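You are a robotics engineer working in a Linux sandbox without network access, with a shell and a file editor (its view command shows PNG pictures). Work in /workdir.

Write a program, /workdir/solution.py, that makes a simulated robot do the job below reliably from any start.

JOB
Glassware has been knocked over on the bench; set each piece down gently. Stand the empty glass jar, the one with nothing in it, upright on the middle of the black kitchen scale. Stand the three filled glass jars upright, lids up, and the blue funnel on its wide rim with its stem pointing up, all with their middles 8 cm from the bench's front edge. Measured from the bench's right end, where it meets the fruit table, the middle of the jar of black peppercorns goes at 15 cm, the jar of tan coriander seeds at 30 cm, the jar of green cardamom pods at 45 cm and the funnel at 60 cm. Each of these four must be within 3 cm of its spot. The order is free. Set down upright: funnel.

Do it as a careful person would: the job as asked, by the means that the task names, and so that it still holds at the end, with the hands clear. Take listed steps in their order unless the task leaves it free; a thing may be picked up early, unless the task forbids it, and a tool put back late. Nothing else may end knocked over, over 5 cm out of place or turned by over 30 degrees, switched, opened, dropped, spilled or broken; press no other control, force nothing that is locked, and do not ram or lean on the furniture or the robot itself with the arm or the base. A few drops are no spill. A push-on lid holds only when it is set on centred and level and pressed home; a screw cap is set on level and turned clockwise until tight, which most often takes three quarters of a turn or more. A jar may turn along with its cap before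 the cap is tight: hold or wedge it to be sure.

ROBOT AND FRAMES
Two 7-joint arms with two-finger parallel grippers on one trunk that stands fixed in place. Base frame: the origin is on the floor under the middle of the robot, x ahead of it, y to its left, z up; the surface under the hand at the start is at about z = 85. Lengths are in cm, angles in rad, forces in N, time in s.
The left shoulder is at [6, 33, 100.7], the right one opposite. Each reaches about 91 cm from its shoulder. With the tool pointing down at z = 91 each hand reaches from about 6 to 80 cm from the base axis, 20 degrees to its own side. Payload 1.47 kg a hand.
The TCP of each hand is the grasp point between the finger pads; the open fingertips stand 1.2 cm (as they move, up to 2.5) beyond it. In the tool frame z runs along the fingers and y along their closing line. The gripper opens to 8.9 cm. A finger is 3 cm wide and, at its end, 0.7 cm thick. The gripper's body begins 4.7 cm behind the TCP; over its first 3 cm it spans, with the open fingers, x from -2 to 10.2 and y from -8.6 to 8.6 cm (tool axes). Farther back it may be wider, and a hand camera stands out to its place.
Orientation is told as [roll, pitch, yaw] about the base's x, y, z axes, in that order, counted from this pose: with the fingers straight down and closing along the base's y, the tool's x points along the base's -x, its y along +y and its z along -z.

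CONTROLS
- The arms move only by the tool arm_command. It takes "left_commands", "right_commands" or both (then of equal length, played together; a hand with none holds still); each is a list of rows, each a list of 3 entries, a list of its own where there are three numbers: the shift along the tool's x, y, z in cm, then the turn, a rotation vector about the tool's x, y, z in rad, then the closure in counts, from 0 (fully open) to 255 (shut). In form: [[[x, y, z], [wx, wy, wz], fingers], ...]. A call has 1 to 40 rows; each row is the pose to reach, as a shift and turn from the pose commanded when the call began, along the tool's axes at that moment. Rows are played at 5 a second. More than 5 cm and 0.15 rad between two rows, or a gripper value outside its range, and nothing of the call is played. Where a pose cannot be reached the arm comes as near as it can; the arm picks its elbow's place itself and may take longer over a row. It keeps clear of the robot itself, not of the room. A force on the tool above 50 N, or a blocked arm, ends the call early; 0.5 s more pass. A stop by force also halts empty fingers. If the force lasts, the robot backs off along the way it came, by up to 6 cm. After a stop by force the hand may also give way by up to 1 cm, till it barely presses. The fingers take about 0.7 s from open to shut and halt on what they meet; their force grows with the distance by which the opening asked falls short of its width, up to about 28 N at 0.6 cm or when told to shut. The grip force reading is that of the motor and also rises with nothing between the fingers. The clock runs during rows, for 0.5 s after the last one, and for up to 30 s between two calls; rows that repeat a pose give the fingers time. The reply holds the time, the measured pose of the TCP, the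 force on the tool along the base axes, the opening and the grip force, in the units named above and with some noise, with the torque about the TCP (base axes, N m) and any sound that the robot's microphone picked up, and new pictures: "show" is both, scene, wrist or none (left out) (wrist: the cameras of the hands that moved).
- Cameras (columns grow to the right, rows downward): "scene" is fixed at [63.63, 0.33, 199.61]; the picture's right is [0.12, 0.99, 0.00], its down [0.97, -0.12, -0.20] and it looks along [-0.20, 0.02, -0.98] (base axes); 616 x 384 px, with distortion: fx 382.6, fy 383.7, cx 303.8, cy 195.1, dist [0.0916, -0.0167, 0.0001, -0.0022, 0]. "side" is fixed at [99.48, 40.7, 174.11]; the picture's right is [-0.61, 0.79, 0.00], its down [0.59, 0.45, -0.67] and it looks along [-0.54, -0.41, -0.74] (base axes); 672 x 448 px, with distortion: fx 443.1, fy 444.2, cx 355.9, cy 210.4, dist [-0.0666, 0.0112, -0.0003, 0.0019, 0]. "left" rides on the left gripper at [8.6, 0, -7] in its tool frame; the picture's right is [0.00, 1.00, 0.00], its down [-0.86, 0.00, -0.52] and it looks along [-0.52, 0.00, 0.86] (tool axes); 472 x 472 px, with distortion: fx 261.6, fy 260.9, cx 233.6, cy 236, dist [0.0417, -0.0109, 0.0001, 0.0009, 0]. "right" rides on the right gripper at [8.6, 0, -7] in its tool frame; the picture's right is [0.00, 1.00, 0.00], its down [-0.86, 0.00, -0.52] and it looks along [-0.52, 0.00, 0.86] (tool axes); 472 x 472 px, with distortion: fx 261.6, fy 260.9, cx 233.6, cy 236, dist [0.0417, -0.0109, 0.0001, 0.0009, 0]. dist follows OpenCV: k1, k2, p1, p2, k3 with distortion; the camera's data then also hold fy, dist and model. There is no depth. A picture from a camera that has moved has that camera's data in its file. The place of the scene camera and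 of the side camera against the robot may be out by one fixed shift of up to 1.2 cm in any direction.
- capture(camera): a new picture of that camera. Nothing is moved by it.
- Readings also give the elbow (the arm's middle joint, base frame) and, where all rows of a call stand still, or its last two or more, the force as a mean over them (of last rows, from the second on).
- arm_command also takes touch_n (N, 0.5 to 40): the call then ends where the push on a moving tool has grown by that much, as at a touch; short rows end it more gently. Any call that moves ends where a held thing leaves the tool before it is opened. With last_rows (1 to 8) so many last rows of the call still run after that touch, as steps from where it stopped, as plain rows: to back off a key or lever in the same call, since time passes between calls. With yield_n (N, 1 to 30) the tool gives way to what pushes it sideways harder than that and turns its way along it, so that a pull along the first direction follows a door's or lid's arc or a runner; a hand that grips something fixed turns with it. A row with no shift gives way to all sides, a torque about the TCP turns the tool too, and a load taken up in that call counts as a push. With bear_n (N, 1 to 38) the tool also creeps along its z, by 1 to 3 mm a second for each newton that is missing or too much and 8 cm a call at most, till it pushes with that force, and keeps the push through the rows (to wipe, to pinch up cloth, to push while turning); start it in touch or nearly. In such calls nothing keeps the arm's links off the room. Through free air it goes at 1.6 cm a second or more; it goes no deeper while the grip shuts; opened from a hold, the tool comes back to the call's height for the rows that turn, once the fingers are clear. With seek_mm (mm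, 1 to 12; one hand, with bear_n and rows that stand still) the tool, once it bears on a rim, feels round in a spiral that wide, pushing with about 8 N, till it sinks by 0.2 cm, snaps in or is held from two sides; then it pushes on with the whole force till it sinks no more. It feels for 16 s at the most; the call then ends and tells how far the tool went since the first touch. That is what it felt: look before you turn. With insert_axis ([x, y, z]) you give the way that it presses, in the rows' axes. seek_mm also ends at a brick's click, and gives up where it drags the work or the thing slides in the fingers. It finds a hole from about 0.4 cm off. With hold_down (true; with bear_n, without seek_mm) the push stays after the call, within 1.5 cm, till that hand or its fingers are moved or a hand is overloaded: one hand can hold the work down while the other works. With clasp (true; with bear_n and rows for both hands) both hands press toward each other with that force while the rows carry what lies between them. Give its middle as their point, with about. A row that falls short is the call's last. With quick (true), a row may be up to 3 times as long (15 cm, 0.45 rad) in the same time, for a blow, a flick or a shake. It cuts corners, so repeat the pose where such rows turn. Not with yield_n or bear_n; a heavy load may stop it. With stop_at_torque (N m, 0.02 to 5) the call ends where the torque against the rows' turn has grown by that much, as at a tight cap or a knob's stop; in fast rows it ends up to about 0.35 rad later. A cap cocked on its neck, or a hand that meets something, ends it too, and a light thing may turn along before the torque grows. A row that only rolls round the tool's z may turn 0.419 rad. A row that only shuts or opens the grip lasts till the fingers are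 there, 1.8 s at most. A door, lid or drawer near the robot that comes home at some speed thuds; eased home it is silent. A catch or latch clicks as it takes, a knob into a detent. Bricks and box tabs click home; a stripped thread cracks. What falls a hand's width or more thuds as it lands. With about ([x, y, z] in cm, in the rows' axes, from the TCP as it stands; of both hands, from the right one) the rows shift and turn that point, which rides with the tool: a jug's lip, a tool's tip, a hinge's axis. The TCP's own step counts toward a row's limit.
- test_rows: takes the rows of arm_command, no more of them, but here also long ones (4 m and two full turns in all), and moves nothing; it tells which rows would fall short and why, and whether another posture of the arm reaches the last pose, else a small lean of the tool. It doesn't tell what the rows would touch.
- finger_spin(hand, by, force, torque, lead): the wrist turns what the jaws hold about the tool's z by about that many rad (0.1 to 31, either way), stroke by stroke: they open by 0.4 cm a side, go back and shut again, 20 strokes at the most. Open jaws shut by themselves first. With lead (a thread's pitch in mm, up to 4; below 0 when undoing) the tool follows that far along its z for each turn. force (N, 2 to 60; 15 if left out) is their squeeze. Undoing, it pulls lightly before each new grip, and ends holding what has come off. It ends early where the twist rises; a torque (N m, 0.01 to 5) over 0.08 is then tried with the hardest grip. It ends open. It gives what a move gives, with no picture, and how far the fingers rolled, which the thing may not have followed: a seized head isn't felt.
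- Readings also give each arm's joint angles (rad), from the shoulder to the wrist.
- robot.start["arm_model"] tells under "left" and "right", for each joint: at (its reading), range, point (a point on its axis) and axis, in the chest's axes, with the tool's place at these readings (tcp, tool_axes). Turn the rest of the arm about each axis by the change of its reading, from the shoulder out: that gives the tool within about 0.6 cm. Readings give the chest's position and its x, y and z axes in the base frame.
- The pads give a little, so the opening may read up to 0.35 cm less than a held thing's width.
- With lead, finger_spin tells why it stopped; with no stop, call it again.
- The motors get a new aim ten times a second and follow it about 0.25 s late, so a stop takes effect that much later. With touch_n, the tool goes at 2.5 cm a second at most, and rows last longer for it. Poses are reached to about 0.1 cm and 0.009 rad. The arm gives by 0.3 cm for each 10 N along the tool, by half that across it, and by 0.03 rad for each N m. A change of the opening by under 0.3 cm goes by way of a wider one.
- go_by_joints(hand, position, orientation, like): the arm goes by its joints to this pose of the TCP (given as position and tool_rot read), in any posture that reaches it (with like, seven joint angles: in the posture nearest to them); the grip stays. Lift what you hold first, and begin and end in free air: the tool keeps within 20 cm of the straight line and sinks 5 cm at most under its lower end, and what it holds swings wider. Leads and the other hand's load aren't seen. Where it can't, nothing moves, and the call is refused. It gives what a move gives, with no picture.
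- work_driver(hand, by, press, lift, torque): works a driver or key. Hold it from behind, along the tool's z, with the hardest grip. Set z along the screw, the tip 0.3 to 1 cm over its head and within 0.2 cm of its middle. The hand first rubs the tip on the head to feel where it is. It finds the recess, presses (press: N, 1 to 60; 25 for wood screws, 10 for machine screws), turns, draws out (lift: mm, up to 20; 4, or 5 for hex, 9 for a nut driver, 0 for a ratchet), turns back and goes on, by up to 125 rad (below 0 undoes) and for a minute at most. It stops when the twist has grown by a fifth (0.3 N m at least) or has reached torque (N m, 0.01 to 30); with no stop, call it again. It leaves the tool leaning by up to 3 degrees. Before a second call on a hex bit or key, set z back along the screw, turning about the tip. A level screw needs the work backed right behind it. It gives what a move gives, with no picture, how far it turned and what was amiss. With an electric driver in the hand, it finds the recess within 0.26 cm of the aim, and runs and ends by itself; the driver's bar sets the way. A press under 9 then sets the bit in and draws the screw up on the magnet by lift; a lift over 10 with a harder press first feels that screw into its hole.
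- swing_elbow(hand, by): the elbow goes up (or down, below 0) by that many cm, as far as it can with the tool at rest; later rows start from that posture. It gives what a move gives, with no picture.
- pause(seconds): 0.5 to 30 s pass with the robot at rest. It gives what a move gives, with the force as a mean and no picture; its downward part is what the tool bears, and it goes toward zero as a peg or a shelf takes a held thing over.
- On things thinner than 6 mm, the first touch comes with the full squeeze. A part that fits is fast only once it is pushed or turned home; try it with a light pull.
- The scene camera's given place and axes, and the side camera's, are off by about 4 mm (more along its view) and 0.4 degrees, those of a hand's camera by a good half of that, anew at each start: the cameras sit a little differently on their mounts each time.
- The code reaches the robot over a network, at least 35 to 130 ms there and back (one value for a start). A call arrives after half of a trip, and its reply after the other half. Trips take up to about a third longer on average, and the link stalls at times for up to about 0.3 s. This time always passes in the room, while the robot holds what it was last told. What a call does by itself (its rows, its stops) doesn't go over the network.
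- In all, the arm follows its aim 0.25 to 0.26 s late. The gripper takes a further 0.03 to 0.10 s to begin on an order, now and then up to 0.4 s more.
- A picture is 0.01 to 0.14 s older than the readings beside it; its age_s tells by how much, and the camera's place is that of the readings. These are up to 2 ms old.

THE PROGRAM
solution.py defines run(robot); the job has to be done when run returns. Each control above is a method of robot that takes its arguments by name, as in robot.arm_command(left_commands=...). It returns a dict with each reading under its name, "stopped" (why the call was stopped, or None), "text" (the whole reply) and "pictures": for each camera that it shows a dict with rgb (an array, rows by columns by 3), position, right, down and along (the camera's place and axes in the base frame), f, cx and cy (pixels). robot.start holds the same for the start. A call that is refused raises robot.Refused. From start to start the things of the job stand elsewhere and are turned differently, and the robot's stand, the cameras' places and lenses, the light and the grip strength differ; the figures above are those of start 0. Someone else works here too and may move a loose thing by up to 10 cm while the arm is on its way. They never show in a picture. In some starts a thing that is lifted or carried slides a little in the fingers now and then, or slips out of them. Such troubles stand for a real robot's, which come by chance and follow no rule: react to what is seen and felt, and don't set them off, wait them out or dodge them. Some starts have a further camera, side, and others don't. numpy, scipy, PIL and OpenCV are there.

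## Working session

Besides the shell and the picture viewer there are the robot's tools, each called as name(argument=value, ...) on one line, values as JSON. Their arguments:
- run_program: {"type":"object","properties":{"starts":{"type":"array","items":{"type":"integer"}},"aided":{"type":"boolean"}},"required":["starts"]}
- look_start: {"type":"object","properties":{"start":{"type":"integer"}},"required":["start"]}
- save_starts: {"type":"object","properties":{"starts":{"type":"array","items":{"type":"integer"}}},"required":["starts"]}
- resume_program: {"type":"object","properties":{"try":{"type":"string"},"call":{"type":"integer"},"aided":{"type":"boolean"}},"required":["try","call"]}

Start 0 reads:
time_s: 0.0
left_position: [36.67, 13.7, 125.1]
left_tool_rot: [0.0, 0.0, 0.0]
left_force: [0.1, 0.7, -0.2]
left_moment: [0.04, -0.01, -0.02]
left_width: 8.87
left_grasp_force: 0.1
left_joint angles: [0.916, -0.211, -0.278, 1.41, -0.061, 1.934, -2.52]
left_elbow: [6.58, 34.86, 130.31]
right_position: [28.36, -14.92, 131.17]
right_tool_rot: [0.0, 0.0, 0.0]
right_force: [-0.4, -0.2, 0.7]
right_moment: [-0.01, 0.02, 0.03]
right_width: 8.88
right_grasp_force: 0.1
right_joint angles: [0.724, -0.276, -0.03, 1.255, -0.009, 2.162, -2.45]
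right_elbow: [4.03, -35.33, 130.67]
chest position: [0.01, 0.01, 100.69]
chest axes: [[1.0, 0.0, 0.0], [0.0, 1.0, 0.0], [0.0, 0.0, 1.0]]
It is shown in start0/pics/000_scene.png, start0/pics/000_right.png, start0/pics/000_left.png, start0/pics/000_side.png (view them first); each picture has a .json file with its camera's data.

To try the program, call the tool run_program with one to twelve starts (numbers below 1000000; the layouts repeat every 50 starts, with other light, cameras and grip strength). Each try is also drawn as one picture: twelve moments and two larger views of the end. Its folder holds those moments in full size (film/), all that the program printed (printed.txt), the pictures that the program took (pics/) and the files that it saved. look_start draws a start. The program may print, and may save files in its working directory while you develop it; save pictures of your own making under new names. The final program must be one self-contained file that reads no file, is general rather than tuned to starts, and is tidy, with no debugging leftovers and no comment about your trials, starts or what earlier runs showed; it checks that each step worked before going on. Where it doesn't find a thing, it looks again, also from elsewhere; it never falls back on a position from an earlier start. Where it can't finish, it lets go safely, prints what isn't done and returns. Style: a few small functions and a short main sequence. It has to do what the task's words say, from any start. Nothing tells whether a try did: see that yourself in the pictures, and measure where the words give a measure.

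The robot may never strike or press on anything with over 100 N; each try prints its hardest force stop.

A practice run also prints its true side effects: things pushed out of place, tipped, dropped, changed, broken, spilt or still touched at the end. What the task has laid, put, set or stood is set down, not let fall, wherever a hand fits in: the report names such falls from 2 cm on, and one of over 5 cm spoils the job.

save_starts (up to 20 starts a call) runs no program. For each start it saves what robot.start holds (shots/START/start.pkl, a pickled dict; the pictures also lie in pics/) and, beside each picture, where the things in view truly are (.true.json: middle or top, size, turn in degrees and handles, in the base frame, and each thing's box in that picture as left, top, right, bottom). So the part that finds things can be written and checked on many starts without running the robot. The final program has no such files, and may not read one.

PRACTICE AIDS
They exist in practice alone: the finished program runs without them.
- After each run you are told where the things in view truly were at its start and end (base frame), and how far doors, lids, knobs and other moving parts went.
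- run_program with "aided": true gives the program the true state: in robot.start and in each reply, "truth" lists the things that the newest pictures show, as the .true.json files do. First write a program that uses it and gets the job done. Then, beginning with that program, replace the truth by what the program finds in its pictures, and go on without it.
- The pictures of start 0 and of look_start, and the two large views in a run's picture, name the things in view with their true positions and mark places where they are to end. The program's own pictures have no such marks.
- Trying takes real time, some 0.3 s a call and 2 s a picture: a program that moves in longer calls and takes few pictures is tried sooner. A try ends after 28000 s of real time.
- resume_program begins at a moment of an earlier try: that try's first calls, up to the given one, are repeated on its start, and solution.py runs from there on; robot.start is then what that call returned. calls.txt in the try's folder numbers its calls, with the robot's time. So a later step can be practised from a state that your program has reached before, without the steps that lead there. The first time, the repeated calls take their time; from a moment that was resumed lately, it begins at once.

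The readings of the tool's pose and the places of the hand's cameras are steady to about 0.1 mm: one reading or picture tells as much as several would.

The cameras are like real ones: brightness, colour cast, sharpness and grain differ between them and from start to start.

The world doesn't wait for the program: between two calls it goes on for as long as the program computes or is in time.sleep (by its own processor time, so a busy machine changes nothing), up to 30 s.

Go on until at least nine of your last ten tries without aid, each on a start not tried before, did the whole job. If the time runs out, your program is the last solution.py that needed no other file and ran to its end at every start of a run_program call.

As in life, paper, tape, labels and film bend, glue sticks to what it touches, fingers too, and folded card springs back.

```bash
cd /workdir; ls -laR . | head -50; cat start0/pics/*.json; nproc; python3 -V; pip list 2>/dev/null
```

```text
.:
total 16
drwxr-xr-x  4 agent agent 4096 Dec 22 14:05 .
drwxr-xr-x 22 root  root  4096 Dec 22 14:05 ..
drwxr-xr-x  2 agent agent 4096 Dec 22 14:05 pics
drwxr-xr-x  3 agent agent 4096 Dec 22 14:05 start0

./pics:
total 8
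drwxr-xr-x 2 agent agent 4096 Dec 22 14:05 .
drwxr-xr-x 4 agent agent 4096 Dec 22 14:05 ..

./start0:
total 12
drwxr-xr-x 3 agent agent 4096 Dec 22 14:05 .
drwxr-xr-x 4 agent agent 4096 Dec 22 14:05 ..
drwxr-xr-x 2 agent agent 4096 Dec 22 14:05 pics

./start0/pics:
total 1308
drwxr-xr-x 2 agent agent   4096 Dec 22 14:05 .
drwxr-xr-x 3 agent agent   4096 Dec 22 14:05 ..
-rw-r--r-- 1 agent agent    270 Jan  1  1970 000_left.json
-rw-r--r-- 1 agent agent 292921 Jan  1  1970 000_left.png
-rw-r--r-- 1 agent agent    270 Jan  1  1970 000_right.json
-rw-r--r-- 1 agent agent 285010 Jan  1  1970 000_right.png
-rw-r--r-- 1 agent agent    272 Jan  1  1970 000_scene.json
-rw-r--r-- 1 agent agent 311124 Jan  1  1970 000_scene.png
-rw-r--r-- 1 agent agent    273 Jan  1  1970 000_side.json
-rw-r--r-- 1 agent agent 418667 Jan  1  1970 000_side.png
{"position": [28.06, 13.74, 132.11], "right": [-0.0019, 1.0, -0.0011], "down": [0.8559, 0.0023, 0.5171], "along": [0.5171, -0.0, -0.8559], "f": 261.6, "cx": 233.6, "cy": 236.0, "fy": 260.9, "dist": [0.0417, -0.0109, 0.0001, 0.0009, 0], "model": "radial", "age_s": 0.105}{"position": [19.83, -14.95, 138.2], "right": [-0.0023, 1.0, -0.0006], "down": [0.856, 0.0024, 0.5169], "along": [0.5169, 0.0006, -0.856], "f": 261.6, "cx": 233.6, "cy": 236.0, "fy": 260.9, "dist": [0.0417, -0.0109, 0.0001, 0.0009, 0], "model": "radial", "age_s": 0.129}{"position": [63.63, 0.33, 199.61], "right": [0.1194, 0.9928, 0.0], "down": [0.9731, -0.117, -0.1983], "along": [-0.1969, 0.0237, -0.9801], "f": 382.6, "cx": 303.8, "cy": 195.1, "fy": 383.7, "dist": [0.0916, -0.0167, 0.0001, -0.0022, 0], "model": "radial", "age_s": 0.134}{"position": [99.48, 40.7, 174.11], "right": [-0.6072, 0.7946, 0.0], "down": [0.5863, 0.448, -0.6749], "along": [-0.5363, -0.4098, -0.7379], "f":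 443.1, "cx": 355.9, "cy": 210.4, "fy": 444.2, "dist": [-0.0666, 0.0112, -0.0003, 0.0019, 0], "model": "radial", "age_s": 0.129}2
Python 3.13.15
```

View /workdir/start0/pics/000_scene.png

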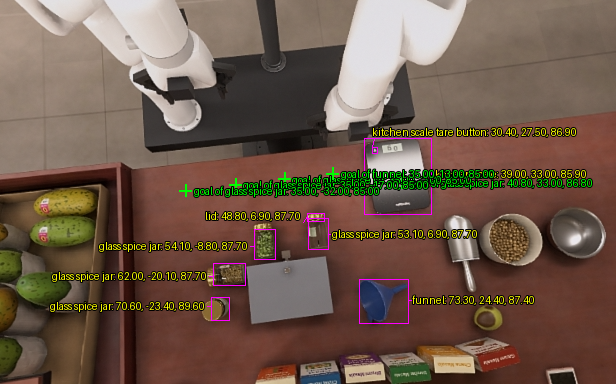

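View /workdir/start0/pics/000_right.png

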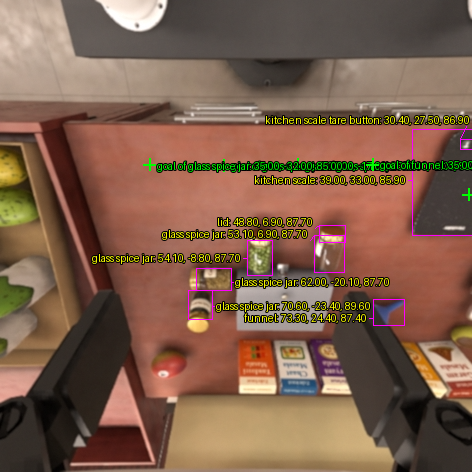

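View /workdir/start0/pics/000_left.png

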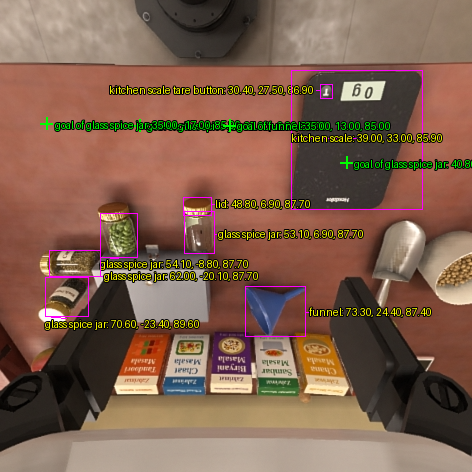

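View /workdir/start0/pics/000_side.png

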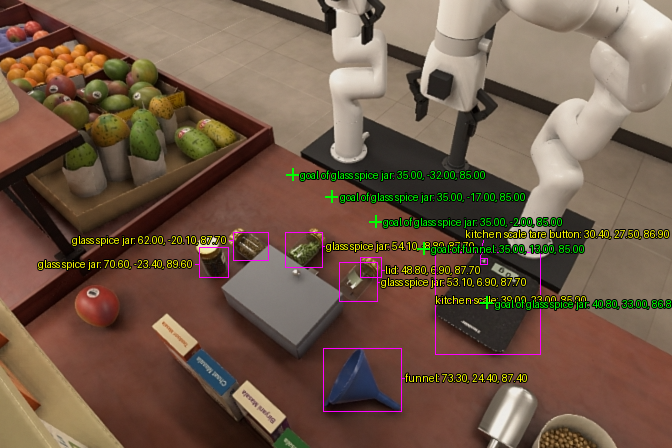

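save_starts(starts=[0,1,2,3,4,5,6,7,8,9,10,11,12,13,14,15,16,17,18,19])

```text
shots/0: start.pkl, pics/000_scene.true.json, pics/000_right.true.json, pics/000_left.true.json, pics/000_side.true.json
shots/1: start.pkl, pics/000_scene.true.json, pics/000_right.true.json, pics/000_left.true.json, pics/000_side.true.json
shots/2: start.pkl, pics/000_scene.true.json, pics/000_right.true.json, pics/000_left.true.json, pics/000_side.true.json
shots/3: start.pkl, pics/000_scene.true.json, pics/000_right.true.json, pics/000_left.true.json, pics/000_side.true.json
shots/4: start.pkl, pics/000_scene.true.json, pics/000_right.true.json, pics/000_left.true.json, pics/000_side.true.json
shots/5: start.pkl, pics/000_scene.true.json, pics/000_right.true.json, pics/000_left.true.json, pics/000_side.true.json
shots/6: start.pkl, pics/000_scene.true.json, pics/000_right.true.json, pics/000_left.true.json, pics/000_side.true.json
shots/7: start.pkl, pics/000_scene.true.json, pics/000_right.true.json, pics/000_left.true.json, pics/000_side.true.json
shots/8: start.pkl, pics/000_scene.true.json, pics/000_right.true.json, pics/000_left.true.json, pics/000_side.true.json
shots/9: start.pkl, pics/000_scene.true.json, pics/000_right.true.json, pics/000_left.true.json, pics/000_side.true.json
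shots/10: start.pkl, pics/000_scene.true.json, pics/000_right.true.json, pics/000_left.true.json, pics/000_side.true.json
shots/11: start.pkl, pics/000_scene.true.json, pics/000_right.true.json, pics/000_left.true.json, pics/000_side.true.json
shots/12: start.pkl, pics/000_scene.true.json, pics/000_right.true.json, pics/000_left.true.json, pics/000_side.true.json
shots/13: start.pkl, pics/000_scene.true.json, pics/000_right.true.json, pics/000_left.true.json, pics/000_side.true.json
shots/14: start.pkl, pics/000_scene.true.json, pics/000_right.true.json, pics/000_left.true.json, pics/000_side.true.json
shots/15: start.pkl, pics/000_scene.true.json, pics/000_right.true.json, pics/000_left.true.json, pics/000_side.true.json
shots/16: start.pkl, pics/000_scene.true.json, pics/000_right.true.json, pics/000_left.true.json, pics/000_side.true.json
shots/17: start.pkl, pics/000_scene.true.json, pics/000_right.true.json, pics/000_left.true.json, pics/000_side.true.json
shots/18: start.pkl, pics/000_scene.true.json, pics/000_right.true.json, pics/000_left.true.json, pics/000_side.true.json
shots/19: start.pkl, pics/000_scene.true.json, pics/000_right.true.json, pics/000_left.true.json, pics/000_side.true.json
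```

```bash
cd /workdir; ls -R shots | head -40; cat shots/0/pics/*scene*.true.json; python3 -c "
import pickle
d=pickle.load(open('shots/0/start.pkl','rb'))
for k,v in d.items():
    if k!='pictures': print(k,repr(v))
for k,v in d['pictures'].items(): print(k,{a:(b if a!='rgb' else b.shape) for a,b in v.items()})
import cv2,scipy,numpy;print(cv2.__version__,scipy.__version__,numpy.__version__)
"
```

```text
shots:
0
1
10
11
12
13
14
15
16
17
18
19
2
3
4
5
6
7
8
9

shots/0:
pics
start.pkl

shots/0/pics:
000_left.json
000_left.png
000_left.true.json
000_right.json
000_right.png
000_right.true.json
000_scene.json
000_scene.png
000_scene.true.json
000_side.json
000_side.png
000_side.true.json

{"time_s": 0.0, "things": [{"name": "glass spice jar", "centre": [53.1, 6.9, 87.7], "size": [5.4, 5.4, 9.3], "yaw": -90.0, "tilt": 90, "foot_top_z": [84.0, 91.4], "box": [308, 218, 328, 249]}, {"name": "kitchen scale pan", "top": [40.8, 33.0, 86.8], "size": [14.6, 14.0], "yaw": -90.0}, {"name": "glass spice jar", "centre": [54.1, -8.8, 87.7], "size": [5.4, 5.4, 9.3], "yaw": -90.0, "tilt": 90, "foot_top_z": [84.3, 91.1], "box": [254, 229, 275, 259]}, {"name": "packing bench", "top": [40.0, 55.0, 85.0], "size": [180.0, 23.0], "yaw": -90.0}, {"name": "glass spice jar", "centre": [62.0, -20.1, 87.7], "size": [5.4, 5.4, 9.3], "yaw": 0.0, "tilt": 90, "foot_top_z": [84.2, 91.2], "box": [213, 263, 245, 285]}, {"name": "glass spice jar", "centre": [70.6, -23.4, 89.6], "size": [5.4, 5.4, 9.3], "yaw": -100.0, "tilt": 0, "foot_top_z": [85.0, 94.3], "box": [211, 297, 229, 320]}, {"name": "funnel", "centre": [73.3, 24.4, 87.4], "size": [13.5, 11.5, 12.5], "yaw": -8.0, "tilt": 113, "foot_top_z": [76.9, 98.0], "box": [359, 279, 408, 323]}, {"name": "lid", "centre": [48.8, 6.9, 87.7], "size": [5.1,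 5.1, 1.5], "yaw": -90.0, "tilt": 90, "foot_top_z": [84.2, 91.2], "box": [307, 213, 324, 221]}, {"name": "kitchen scale tare button", "centre": [30.4, 27.5, 86.9], "handles": [[30.4, 27.5, 87.1]], "moves": "slides", "axis": [0.0, 0.0, -1.0], "now": -0.0, "shut_open": [0.0, 0.2], "box": [372, 147, 377, 153]}, {"name": "kitchen scale", "centre": [39.0, 33.0, 85.9], "size": [17.0, 22.0, 1.8], "yaw": -90.0, "tilt": 0, "foot_top_z": [85.0, 86.8], "box": [364, 138, 431, 214]}]}stopped None
text 'time_s: 0.0\nleft_position: [36.67, 13.7, 125.1]\nleft_tool_rot: [0.0, 0.0, 0.0]\nleft_force: [0.1, 0.7, -0.2]\nleft_moment: [0.04, -0.01, -0.02]\nleft_width: 8.87\nleft_grasp_force: 0.1\nleft_joint angles: [0.916, -0.211, -0.278, 1.41, -0.061, 1.934, -2.52]\nleft_elbow: [6.58, 34.86, 130.31]\nright_position: [28.36, -14.92, 131.17]\nright_tool_rot: [0.0, 0.0, 0.0]\nright_force: [-0.4, -0.2, 0.7]\nright_moment: [-0.01, 0.02, 0.03]\nright_width: 8.88\nright_grasp_force: 0.1\nright_joint angles: [0.724, -0.276, -0.03, 1.255, -0.009, 2.162, -2.45]\nright_elbow: [4.03, -35.33, 130.67]\nchest position: [0.01, 0.01, 100.69]\nchest axes: [[1.0, 0.0, 0.0], [0.0, 1.0, 0.0], [0.0, 0.0, 1.0]]'
time_s 0.0
left_position [36.67, 13.7, 125.1]
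left_tool_rot [0.0, 0.0, 0.0]
left_force [0.1, 0.7, -0.2]
left_moment [0.04, -0.01, -0.02]
left_width 8.87
left_grasp_force 0.1
left_joint angles [0.916, -0.211, -0.278, 1.41, -0.061, 1.934, -2.52]
left_elbow [6.58, 34.86, 130.31]
right_position [28.36, -14.92, 131.17]
right_tool_rot [0.0, 0.0, 0.0]
right_force [-0.4, -0.2, 0.7]
right_moment [-0.01, 0.02, 0.03]
right_width 8.88
right_grasp_force 0.1
right_joint angles [0.724, -0.276, -0.03, 1.255, -0.009, 2.162, -2.45]
right_elbow [4.03, -35.33, 130.67]
chest position [0.01, 0.01, 100.69]
chest axes [[1.0, 0.0, 0.0], [0.0, 1.0, 0.0], [0.0, 0.0, 1.0]]
arm_model {'left': {'at': [0.91577, -0.21031, -0.27768, 1.41023, -0.06109, 1.93313, -2.51938], 'range': [[-3.05433, 3.05433], [-2.02458, 2.05949], [-3.05433, 3.05433], [-0.05236, 3.15905], [-3.05433, 3.05433], [-1.65806, 3.10669], [-3.05433, 3.05433]], 'point': [[6.0, 33.0, 0.0], [6.0, 33.0, 0.0], [2.27, 37.85, 28.65], [6.42, 34.81, 29.71], [30.5, 18.13, 49.08], [30.5, 18.13, 49.08], [36.67, 13.7, 39.38]], 'axis': [[0.0, 0.0, -1.0], [0.793, 0.6092, 0.0], [0.1272, -0.1656, -0.978], [0.5993, 0.7985, -0.0573], [-0.7599, 0.5449, -0.3545], [0.5828, 0.8126, -0.0001], [0.0, 0.0001, 1.0]], 'slides': [False, False, False, False, False, False, False], 'tcp': [36.67, 13.7, 24.4], 'tool_axes': [[-1.0, 0.0, 0.0], [0.0, 1.0, -0.0001], [0.0, -0.0001, -1.0]]}, 'right': {'at': [0.72466, -0.27646, -0.02932, 1.25489, -0.00925, 2.16316, -2.45062], 'range': [[-3.05433, 3.05433], [-2.02458, 2.05949], [-3.05433, 3.05433], [-0.05236, 3.15905], [-3.05433, 3.05433], [-1.65806, 3.10669], [-3.05433, 3.05433]], 'point': [[6.0, -33.0, 0.0], [6.0, -33.0, 0.0], [0.01, -38.3, 28.19], [3.89, -35.07, 29.62], [22.5, -19.78, 55.17], [22.5, -19.78, 55.17], [28.36, -14.93, 45.47]], 'axis': [[0.0, 0.0, 1.0], [-0.6629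, 0.7487, 0.0], [-0.2044, -0.181, 0.962], [-0.6415, 0.7671, 0.008], [0.6393, 0.5288, 0.5582], [-0.6375, 0.7704, 0.0003], [-0.0002, 0.0002, -1.0]], 'slides': [False, False, False, False, False, False, False], 'tcp': [28.35, -14.92, 30.49], 'tool_axes': [[-1.0, -0.0002, 0.0002], [-0.0002, 1.0, 0.0003], [-0.0002, 0.0002, -1.0]]}}
scene {'position': array([ 63.63,   0.33, 199.61]), 'right': array([0.1194, 0.9928, 0.    ]), 'down': array([ 0.9731, -0.117 , -0.1983]), 'along': array([-0.1969,  0.0237, -0.9801]), 'f': 382.6, 'cx': 303.8, 'cy': 195.1, 'fy': 383.7, 'dist': array([ 0.0916, -0.0167,  0.0001, -0.0022,  0.    ]), 'model': 'radial', 'age_s': 0.134, 'rgb': (384, 616, 3)}
right {'position': array([ 19.83, -14.95, 138.2 ]), 'right': array([-2.3e-03,  1.0e+00, -6.0e-04]), 'down': array([0.856 , 0.0024, 0.5169]), 'along': array([ 5.169e-01,  6.000e-04, -8.560e-01]), 'f': 261.6, 'cx': 233.6, 'cy': 236.0, 'fy': 260.9, 'dist': array([ 0.0417, -0.0109,  0.0001,  0.0009,  0.    ]), 'model': 'radial', 'age_s': 0.129, 'rgb': (472, 472, 3)}
left {'position': array([ 28.06,  13.74, 132.11]), 'right': array([-0.0019,  1.    , -0.0011]), 'down': array([0.8559, 0.0023, 0.5171]), 'along': array([ 0.5171, -0.    , -0.8559]), 'f': 261.6, 'cx': 233.6, 'cy': 236.0, 'fy': 260.9, 'dist': array([ 0.0417, -0.0109,  0.0001,  0.0009,  0.    ]), 'model': 'radial', 'age_s': 0.105, 'rgb': (472, 472, 3)}
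side {'position': array([ 99.48,  40.7 , 174.11]), 'right': array([-0.6072,  0.7946,  0.    ]), 'down': array([ 0.5863,  0.448 , -0.6749]), 'along': array([-0.5363, -0.4098, -0.7379]), 'f': 443.1, 'cx': 355.9, 'cy': 210.4, 'fy': 444.2, 'dist': array([-0.0666,  0.0112, -0.0003,  0.0019,  0.    ]), 'model': 'radial', 'age_s': 0.129, 'rgb': (448, 672, 3)}
4.12.0 1.16.1 2.3.5
```

save_starts(starts=[20,21,22,23,24,25,26,27,28,29])

```text
shots/20: start.pkl, pics/000_scene.true.json, pics/000_right.true.json, pics/000_left.true.json, pics/000_side.true.json
shots/21: start.pkl, pics/000_scene.true.json, pics/000_right.true.json, pics/000_left.true.json, pics/000_side.true.json
shots/22: start.pkl, pics/000_scene.true.json, pics/000_right.true.json, pics/000_left.true.json, pics/000_side.true.json
shots/23: start.pkl, pics/000_scene.true.json, pics/000_right.true.json, pics/000_left.true.json, pics/000_side.true.json
shots/24: start.pkl, pics/000_scene.true.json, pics/000_right.true.json, pics/000_left.true.json, pics/000_side.true.json
shots/25: start.pkl, pics/000_scene.true.json, pics/000_right.true.json, pics/000_left.true.json, pics/000_side.true.json
shots/26: start.pkl, pics/000_scene.true.json, pics/000_right.true.json, pics/000_left.true.json, pics/000_side.true.json
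shots/27: start.pkl, pics/000_scene.true.json, pics/000_right.true.json, pics/000_left.true.json, pics/000_side.true.json
shots/28: start.pkl, pics/000_scene.true.json, pics/000_right.true.json, pics/000_left.true.json, pics/000_side.true.json
shots/29: start.pkl, pics/000_scene.true.json, pics/000_right.true.json, pics/000_left.true.json, pics/000_side.true.json
```

```bash
cd /workdir; mkdir -p dev out; cat > dev/mont.py <<'E'
import sys,cv2,numpy as np
def mont(ims,cols,path):
    h=max(i.shape[0] for i in ims);w=max(i.shape[1] for i in ims)
    rows=(len(ims)+cols-1)//cols
    M=np.zeros((rows*h,cols*w,3),np.uint8)
    for k,i in enumerate(ims):
        M[k//cols*h:k//cols*h+i.shape[0],k%cols*w:k%cols*w+i.shape[1]]=i
    cv2.imwrite(path,M)
if __name__=='__main__':
    mont([cv2.imread(p) for p in sys.argv[3:]],int(sys.argv[2]),sys.argv[1])
E
python3 dev/mont.py out/m0.png 3 shots/{0,1,2,3,4,5,6,7,8}/pics/000_scene.png
python3 dev/mont.py out/m1.png 3 shots/{9,10,11,12,13,14,15,16,17}/pics/000_scene.png
python3 - <<'E'
import json,glob,pickle
for s in range(20):
    T={}
    for f in glob.glob(f'shots/{s}/pics/*.true.json'):
        for t in json.load(open(f))['things']:
            T[(t['name'],str(t.get('centre',t.get('top'))))]=t
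    d=pickle.load(open(f'shots/{s}/start.pkl','rb'))
    print('---',s,d['left_position'],d['right_position'],d['chest position'],list(d['pictures']))
    for k in sorted(T):
        t=T[k]
        if 'tare' in k[0]: continue
        print('  ',k[0],k[1],t.get('size'),t.get('yaw'),t.get('tilt'))
E
```

```text
--- 0 [36.67, 13.7, 125.1] [28.36, -14.92, 131.17] [0.01, 0.01, 100.69] ['scene', 'right', 'left', 'side']
   funnel [73.3, 24.4, 87.4] [13.5, 11.5, 12.5] -8.0 113
   glass spice jar [53.1, 6.9, 87.7] [5.4, 5.4, 9.3] -90.0 90
   glass spice jar [54.1, -8.8, 87.7] [5.4, 5.4, 9.3] -90.0 90
   glass spice jar [62.0, -20.1, 87.7] [5.4, 5.4, 9.3] 0.0 90
   glass spice jar [70.6, -23.4, 89.6] [5.4, 5.4, 9.3] -100.0 0
   kitchen scale [39.0, 33.0, 85.9] [17.0, 22.0, 1.8] -90.0 0
   kitchen scale pan [40.8, 33.0, 86.8] [14.6, 14.0] -90.0 None
   lid [48.8, 6.9, 87.7] [5.1, 5.1, 1.5] -90.0 90
   packing bench [40.0, 55.0, 85.0] [180.0, 23.0] -90.0 None
--- 1 [31.35, 6.66, 127.69] [28.57, -14.49, 127.93] [0.01, 0.01, 100.72] ['scene', 'right', 'left', 'side']
   funnel [73.3, 19.4, 87.4] [13.5, 11.5, 12.5] -8.0 113
   glass spice jar [53.1, 1.9, 87.7] [5.4, 5.4, 9.3] -90.0 90
   glass spice jar [54.1, -13.8, 87.7] [5.4, 5.4, 9.3] -90.0 90
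   glass spice jar [62.0, -25.1, 87.7] [5.4, 5.4, 9.3] 0.0 90
   glass spice jar [71.4, -26.3, 89.6] [5.4, 5.4, 9.3] 68.0 0
   kitchen scale pan [40.8, 28.0, 86.8] [14.6, 14.0] -90.0 None
   lid [48.8, 1.9, 87.7] [5.1, 5.1, 1.5] -90.0 90
   packing bench [40.0, 50.0, 85.0] [180.0, 23.0] -90.0 None
--- 2 [46.08, 4.33, 125.12] [28.74, -26.61, 125.12] [0.01, -0.0, 100.7] ['scene', 'right', 'left', 'side']
   cash box key [54.6, -12.7, 87.6] None None None
   cash box lid [62.9, -13.0, 91.6] None None None
   funnel [68.3, 14.4, 87.4] [13.5, 11.5, 12.5] -8.0 113
   glass spice jar [48.1, -3.1, 87.7] [5.4, 5.4, 9.3] -90.0 90
   glass spice jar [49.1, -18.9, 87.7] [5.4, 5.4, 9.3] -90.0 90
   glass spice jar [57.0, -30.2, 87.7] [5.4, 5.4, 9.3] 0.0 90
   glass spice jar [67.4, -33.5, 89.6] [5.4, 5.4, 9.3] 56.0 0
   kitchen scale [34.0, 23.0, 85.9] [17.0, 22.0, 1.8] -90.0 0
   kitchen scale pan [35.8, 23.0, 86.8] [14.6, 14.0] -90.0 None
   lid [43.8, -3.1, 87.7] [5.1, 5.1, 1.5] -90.0 90
   lid [44.9, -18.8, 87.7] [5.1, 5.1, 1.5] -90.0 90
   packing bench [35.0, 45.0, 85.0] [180.0, 23.0] -90.0 None
--- 3 [31.99, 1.84, 125.11] [29.67, -25.57, 125.09] [-0.02, -0.0, 100.7] ['scene', 'right', 'left', 'side']
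   funnel [68.3, 14.4, 87.4] [13.5, 11.5, 12.5] -8.0 113
   glass spice jar [48.1, -3.1, 87.7] [5.4, 5.4, 9.3] -90.0 90
   glass spice jar [49.1, -18.9, 87.7] [5.4, 5.4, 9.3] -90.0 90
   glass spice jar [57.0, -30.2, 87.7] [5.4, 5.4, 9.3] 0.0 90
   glass spice jar [68.4, -33.7, 89.6] [5.4, 5.4, 9.3] -71.0 0
   kitchen scale [34.0, 23.0, 85.9] [17.0, 22.0, 1.8] -90.0 0
   kitchen scale pan [35.8, 23.0, 86.8] [14.6, 14.0] -90.0 None
   lid [43.8, -3.1, 87.7] [5.1, 5.1, 1.5] -90.0 90
   lid [44.9, -18.8, 87.7] [5.1, 5.1, 1.5] -90.0 90
   packing bench [35.0, 45.0, 85.0] [180.0, 23.0] -90.0 None
--- 4 [39.06, 2.86, 128.23] [23.58, -21.67, 133.19] [0.02, -0.01, 100.71] ['scene', 'right', 'left', 'side']
   funnel [68.3, 14.4, 87.4] [13.5, 11.5, 12.5] -8.0 113
   glass spice jar [48.1, -3.1, 87.7] [5.4, 5.4, 9.3] -90.0 90
   glass spice jar [49.1, -18.9, 87.7] [5.4, 5.4, 9.3] -90.0 90
   glass spice jar [57.0, -30.2, 87.7] [5.4, 5.4, 9.3] 0.0 90
   glass spice jar [64.9, -32.8, 89.6] [5.4, 5.4, 9.3] -28.0 0
   kitchen scale pan [35.8, 23.0, 86.8] [14.6, 14.0] -90.0 None
   lid [43.8, -3.1, 87.7] [5.1, 5.1, 1.5] -90.0 90
   packing bench [35.0, 45.0, 85.0] [180.0, 23.0] -90.0 None
--- 5 [31.35, 6.64, 125.1] [32.38, -21.98, 125.1] [-0.01, 0.02, 100.7] ['scene', 'right', 'left', 'side']
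   funnel [68.3, 19.4, 87.4] [13.5, 11.5, 12.5] -8.0 113
   glass spice jar [48.1, 1.9, 87.7] [5.4, 5.4, 9.3] -90.0 90
   glass spice jar [49.1, -13.8, 87.7] [5.4, 5.4, 9.3] -90.0 90
   glass spice jar [57.0, -25.1, 87.7] [5.4, 5.4, 9.3] 0.0 90
   glass spice jar [66.3, -25.7, 89.6] [5.4, 5.4, 9.3] 102.0 0
   kitchen scale [34.0, 28.0, 85.9] [17.0, 22.0, 1.8] -90.0 0
   kitchen scale pan [35.8, 28.0, 86.8] [14.6, 14.0] -90.0 None
   lid [43.8, 1.9, 87.7] [5.1, 5.1, 1.5] -90.0 90
   lid [44.9, -13.8, 87.7] [5.1, 5.1, 1.5] -90.0 90
   packing bench [35.0, 50.0, 85.0] [180.0, 23.0] -90.0 None
--- 6 [31.41, 6.3, 125.07] [26.25, -18.38, 130.66] [-0.0, -0.01, 100.67] ['scene', 'right', 'left', 'side']
   funnel [68.3, 19.4, 87.4] [13.5, 11.5, 12.5] -8.0 113
   glass spice jar [48.1, 1.9, 87.7] [5.4, 5.4, 9.3] -90.0 90
   glass spice jar [49.1, -13.9, 87.7] [5.4, 5.4, 9.3] -90.0 90
   glass spice jar [57.0, -25.2, 87.7] [5.4, 5.4, 9.3] 0.0 90
   glass spice jar [68.6, -23.5, 89.6] [5.4, 5.4, 9.3] -77.0 0
   kitchen scale [34.0, 28.0, 85.9] [17.0, 22.0, 1.8] -90.0 0
   kitchen scale pan [35.8, 28.0, 86.8] [14.6, 14.0] -90.0 None
   lid [43.9, 1.9, 87.7] [5.1, 5.1, 1.5] -90.0 90
   lid [44.9, -13.8, 87.7] [5.1, 5.1, 1.5] -90.0 90
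   packing bench [35.0, 50.0, 85.0] [180.0, 23.0] -90.0 None
--- 7 [31.11, 7.59, 125.1] [26.71, -17.65, 132.95] [0.01, 0.01, 100.71] ['scene', 'right', 'left', 'side']
   funnel [68.3, 19.4, 87.4] [13.5, 11.5, 12.5] -8.0 113
   glass spice jar [48.1, 1.9, 87.7] [5.4, 5.4, 9.3] -90.0 90
   glass spice jar [49.1, -13.9, 87.7] [5.4, 5.4, 9.3] -90.0 90
   glass spice jar [57.0, -25.2, 87.7] [5.4, 5.4, 9.3] 0.0 90
   glass spice jar [69.7, -24.0, 89.6] [5.4, 5.4, 9.3] 52.0 0
   kitchen scale [34.0, 28.0, 85.9] [17.0, 22.0, 1.8] -90.0 0
   kitchen scale pan [35.8, 28.0, 86.8] [14.6, 14.0] -90.0 None
   lid [43.9, 1.9, 87.7] [5.1, 5.1, 1.5] -90.0 90
   packing bench [35.0, 50.0, 85.0] [180.0, 23.0] -90.0 None
--- 8 [30.82, 8.75, 125.1] [27.44, -16.57, 129.81] [0.01, 0.02, 100.71] ['scene', 'right', 'left', 'side']
   funnel [68.3, 19.4, 87.4] [13.5, 11.5, 12.5] -8.0 113
   glass spice jar [48.1, 1.9, 87.7] [5.4, 5.4, 9.3] -90.0 90
   glass spice jar [49.1, -13.9, 87.7] [5.4, 5.4, 9.3] -90.0 90
   glass spice jar [57.0, -25.2, 87.7] [5.4, 5.4, 9.3] 0.0 90
   glass spice jar [67.4, -24.3, 89.6] [5.4, 5.4, 9.3] 155.0 0
   kitchen scale [34.0, 28.0, 85.9] [17.0, 22.0, 1.8] -90.0 0
   kitchen scale pan [35.8, 28.0, 86.8] [14.6, 14.0] -90.0 None
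   lid [43.9, 1.9, 87.7] [5.1, 5.1, 1.5] -90.0 90
   packing bench [35.0, 50.0, 85.0] [180.0, 23.0] -90.0 None
--- 9 [29.5, 12.53, 130.45] [35.01, -17.53, 125.1] [-0.0, 0.01, 100.69] ['scene', 'right', 'left', 'side']
   cash box key [54.6, -2.7, 87.6] None None None
   funnel [68.3, 24.4, 87.4] [13.5, 11.5, 12.5] -8.0 113
   glass spice jar [48.1, 6.9, 87.7] [5.4, 5.4, 9.3] -90.0 90
   glass spice jar [49.1, -8.8, 87.7] [5.4, 5.4, 9.3] -90.0 90
   glass spice jar [57.0, -20.2, 87.7] [5.4, 5.4, 9.3] 0.0 90
   glass spice jar [66.3, -23.8, 89.6] [5.4, 5.4, 9.3] -156.0 0
   kitchen scale pan [35.8, 33.0, 86.8] [14.6, 14.0] -90.0 None
   lid [44.9, -8.8, 87.7] [5.1, 5.1, 1.5] -90.0 90
   lid [57.0, -24.4, 87.7] [5.1, 5.1, 1.5] 0.0 90
   lid [66.3, -23.8, 93.9] [5.1, 5.1, 1.5] -156.0 0
   packing bench [35.0, 55.0, 85.0] [180.0, 23.0] -90.0 None
--- 10 [31.45, 6.13, 125.07] [34.4, -18.73, 125.09] [-0.01, 0.0, 100.7] ['scene', 'right', 'left', 'side']
   funnel [73.3, 19.4, 87.4] [13.5, 11.5, 12.5] -8.0 113
   glass spice jar [53.1, 1.9, 87.7] [5.4, 5.4, 9.3] -90.0 90
   glass spice jar [54.1, -13.9, 87.7] [5.4, 5.4, 9.3] -90.0 90
   glass spice jar [62.0, -25.2, 87.7] [5.4, 5.4, 9.3] 0.0 90
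   glass spice jar [72.1, -24.1, 89.6] [5.4, 5.4, 9.3] -14.0 0
   kitchen scale pan [40.8, 28.0, 86.8] [14.6, 14.0] -90.0 None
   lid [48.9, 1.9, 87.7] [5.1, 5.1, 1.5] -90.0 90
   lid [49.9, -13.9, 87.7] [5.1, 5.1, 1.5] -90.0 90
   packing bench [40.0, 50.0, 85.0] [180.0, 23.0] -90.0 None
--- 11 [30.49, 9.82, 125.11] [32.99, -21.07, 125.09] [0.01, 0.0, 100.7] ['scene', 'right', 'left', 'side']
   funnel [68.3, 19.4, 87.4] [13.5, 11.5, 12.5] -8.0 113
   glass spice jar [48.1, 1.9, 87.7] [5.4, 5.4, 9.3] -90.0 90
   glass spice jar [49.1, -13.8, 87.7] [5.4, 5.4, 9.3] -90.0 90
   glass spice jar [57.0, -25.1, 87.7] [5.4, 5.4, 9.3] 0.0 90
   glass spice jar [68.9, -23.5, 89.6] [5.4, 5.4, 9.3] -167.0 0
   kitchen scale [34.0, 28.0, 85.9] [17.0, 22.0, 1.8] -90.0 0
   kitchen scale pan [35.8, 28.0, 86.8] [14.6, 14.0] -90.0 None
   lid [43.8, 1.9, 87.7] [5.1, 5.1, 1.5] -90.0 90
   lid [44.9, -13.8, 87.7] [5.1, 5.1, 1.5] -90.0 90
   packing bench [35.0, 50.0, 85.0] [180.0, 23.0] -90.0 None
--- 12 [31.44, 6.1, 125.11] [31.35, -23.48, 125.1] [-0.0, -0.01, 100.7] ['scene', 'right', 'left', 'side']
   funnel [68.3, 19.4, 87.4] [13.5, 11.5, 12.5] -8.0 113
   glass spice jar [48.1, 1.9, 87.7] [5.4, 5.4, 9.3] -90.0 90
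   glass spice jar [49.1, -13.9, 87.7] [5.4, 5.4, 9.3] -90.0 90
   glass spice jar [57.0, -25.2, 87.7] [5.4, 5.4, 9.3] 0.0 90
   glass spice jar [68.2, -23.6, 89.6] [5.4, 5.4, 9.3] -81.0 0
   kitchen scale [34.0, 28.0, 85.9] [17.0, 22.0, 1.8] -90.0 0
   kitchen scale pan [35.8, 28.0, 86.8] [14.6, 14.0] -90.0 None
   lid [43.9, 1.9, 87.7] [5.1, 5.1, 1.5] -90.0 90
   lid [44.9, -13.8, 87.7] [5.1, 5.1, 1.5] -90.0 90
   packing bench [35.0, 50.0, 85.0] [180.0, 23.0] -90.0 None
--- 13 [31.68, 4.85, 125.1] [24.86, -20.22, 131.65] [0.01, -0.0, 100.71] ['scene', 'right', 'left', 'side']
   funnel [68.3, 14.4, 87.4] [13.5, 11.5, 12.5] -8.0 113
   glass spice jar [48.1, -3.1, 87.7] [5.4, 5.4, 9.3] -90.0 90
   glass spice jar [49.1, -18.9, 87.7] [5.4, 5.4, 9.3] -90.0 90
   glass spice jar [57.0, -30.2, 87.7] [5.4, 5.4, 9.3] 0.0 90
   glass spice jar [65.3, -30.1, 89.6] [5.4, 5.4, 9.3] -113.0 0
   kitchen scale [34.0, 23.0, 85.9] [17.0, 22.0, 1.8] -90.0 0
   kitchen scale pan [35.8, 23.0, 86.8] [14.6, 14.0] -90.0 None
   lid [43.8, -3.1, 87.7] [5.1, 5.1, 1.5] -90.0 90
   packing bench [35.0, 45.0, 85.0] [180.0, 23.0] -90.0 None
--- 14 [30.46, 9.9, 127.24] [36.06, -15.25, 125.1] [-0.0, -0.02, 100.7] ['scene', 'right', 'left', 'side']
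   cash box key [54.6, -2.7, 87.6] None None None
   cash box lid [62.9, -3.0, 91.6] None None None
   funnel [68.3, 24.4, 87.4] [13.5, 11.5, 12.5] -8.0 113
   glass spice jar [48.1, 6.9, 87.7] [5.4, 5.4, 9.3] -90.0 90
   glass spice jar [49.1, -8.8, 87.7] [5.4, 5.4, 9.3] -90.0 90
   glass spice jar [57.0, -20.1, 87.7] [5.4, 5.4, 9.3] 0.0 90
   glass spice jar [65.2, -20.8, 89.6] [5.4, 5.4, 9.3] -63.0 0
   kitchen scale pan [35.8, 33.0, 86.8] [14.6, 14.0] -90.0 None
   lid [43.8, 6.9, 87.7] [5.1, 5.1, 1.5] -90.0 90
   lid [44.9, -8.8, 87.7] [5.1, 5.1, 1.5] -90.0 90
   lid [57.0, -24.4, 87.7] [5.1, 5.1, 1.5] 0.0 90
   lid [65.2, -20.8, 93.9] [5.1, 5.1, 1.5] -63.0 0
   packing bench [35.0, 55.0, 85.0] [180.0, 23.0] -90.0 None
--- 15 [31.48, 5.97, 128.16] [25.74, -19.05, 133.44] [0.01, 0.02, 100.71] ['scene', 'right', 'left', 'side']
   funnel [68.3, 19.4, 87.4] [13.5, 11.5, 12.5] -8.0 113
   glass spice jar [48.1, 1.9, 87.7] [5.4, 5.4, 9.3] -90.0 90
   glass spice jar [49.1, -13.9, 87.7] [5.4, 5.4, 9.3] -90.0 90
   glass spice jar [57.0, -25.2, 87.7] [5.4, 5.4, 9.3] 0.0 90
   glass spice jar [67.5, -28.3, 89.6] [5.4, 5.4, 9.3] 120.0 0
   kitchen scale pan [35.8, 28.0, 86.8] [14.6, 14.0] -90.0 None
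   lid [43.9, 1.9, 87.7] [5.1, 5.1, 1.5] -90.0 90
   packing bench [35.0, 50.0, 85.0] [180.0, 23.0] -90.0 None
--- 16 [46.13, 3.65, 125.06] [34.41, -30.96, 125.08] [0.03, -0.01, 100.72] ['scene', 'right', 'left', 'side']
   cash box key [59.6, -12.7, 87.6] None None None
   cash box lid [67.9, -13.0, 91.6] None None None
   funnel [73.3, 14.4, 87.4] [13.5, 11.5, 12.5] -8.0 113
   glass spice jar [53.1, -3.1, 87.7] [5.4, 5.4, 9.3] -90.0 90
   glass spice jar [54.1, -18.8, 87.7] [5.4, 5.4, 9.3] -90.0 90
   glass spice jar [62.0, -30.2, 87.7] [5.4, 5.4, 9.3] 0.0 90
   glass spice jar [71.9, -32.3, 89.6] [5.4, 5.4, 9.3] 142.0 0
   kitchen scale [39.0, 23.0, 85.9] [17.0, 22.0, 1.8] -90.0 0
   kitchen scale pan [40.8, 23.0, 86.8] [14.6, 14.0] -90.0 None
   lid [48.8, -3.1, 87.7] [5.1, 5.1, 1.5] -90.0 90
   lid [49.9, -18.8, 87.7] [5.1, 5.1, 1.5] -90.0 90
   packing bench [40.0, 45.0, 85.0] [180.0, 23.0] -90.0 None
--- 17 [31.56, 5.42, 125.08] [32.97, -21.12, 125.08] [0.01, -0.01, 100.7] ['scene', 'right', 'left', 'side']
   funnel [68.3, 19.4, 87.4] [13.5, 11.5, 12.5] -8.0 113
   glass spice jar [48.1, 1.9, 87.7] [5.4, 5.4, 9.3] -90.0 90
   glass spice jar [49.1, -13.8, 87.7] [5.4, 5.4, 9.3] -90.0 90
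   glass spice jar [57.0, -25.1, 87.7] [5.4, 5.4, 9.3] 0.0 90
   glass spice jar [64.9, -25.4, 89.6] [5.4, 5.4, 9.3] -5.0 0
   kitchen scale pan [35.8, 28.0, 86.8] [14.6, 14.0] -90.0 None
   lid [43.8, 1.9, 87.7] [5.1, 5.1, 1.5] -90.0 90
   lid [44.9, -13.8, 87.7] [5.1, 5.1, 1.5] -90.0 90
   lid [64.9, -25.4, 93.9] [5.1, 5.1, 1.5] -5.0 0
   packing bench [35.0, 50.0, 85.0] [180.0, 23.0] -90.0 None
--- 18 [28.25, 15.14, 130.41] [30.81, -8.81, 125.11] [-0.01, 0.01, 100.71] ['scene', 'right', 'left', 'side']
   funnel [68.3, 29.4, 87.4] [13.5, 11.5, 12.5] -8.0 113
   glass spice jar [48.1, 11.9, 87.7] [5.4, 5.4, 9.3] -90.0 90
   glass spice jar [49.1, -3.8, 87.7] [5.4, 5.4, 9.3] -90.0 90
   glass spice jar [57.0, -15.1, 87.7] [5.4, 5.4, 9.3] 0.0 90
   glass spice jar [68.2, -14.5, 89.6] [5.4, 5.4, 9.3] 154.0 0
   kitchen scale pan [35.8, 38.0, 86.8] [14.6, 14.0] -90.0 None
   lid [43.8, 11.9, 87.7] [5.1, 5.1, 1.5] -90.0 90
   lid [44.9, -3.8, 87.7] [5.1, 5.1, 1.5] -90.0 90
   packing bench [35.0, 60.0, 85.0] [180.0, 23.0] -90.0 None
--- 19 [36.15, 15.02, 125.1] [34.75, -18.06, 125.11] [-0.0, 0.01, 100.69] ['scene', 'right', 'left', 'side']
   funnel [73.3, 24.4, 87.4] [13.5, 11.5, 12.5] -8.0 113
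   glass spice jar [53.1, 6.9, 87.7] [5.4, 5.4, 9.3] -90.0 90
   glass spice jar [54.1, -8.9, 87.7] [5.4, 5.4, 9.3] -90.0 90
   glass spice jar [62.0, -20.2, 87.7] [5.4, 5.4, 9.3] 0.0 90
   glass spice jar [70.9, -19.1, 89.6] [5.4, 5.4, 9.3] -16.0 0
   kitchen scale [39.0, 33.0, 85.9] [17.0, 22.0, 1.8] -90.0 0
   kitchen scale pan [40.8, 33.0, 86.8] [14.6, 14.0] -90.0 None
   lid [48.9, 6.9, 87.7] [5.1, 5.1, 1.5] -90.0 90
   lid [49.9, -8.9, 87.7] [5.1, 5.1, 1.5] -90.0 90
   packing bench [40.0, 55.0, 85.0] [180.0, 23.0] -90.0 None
```

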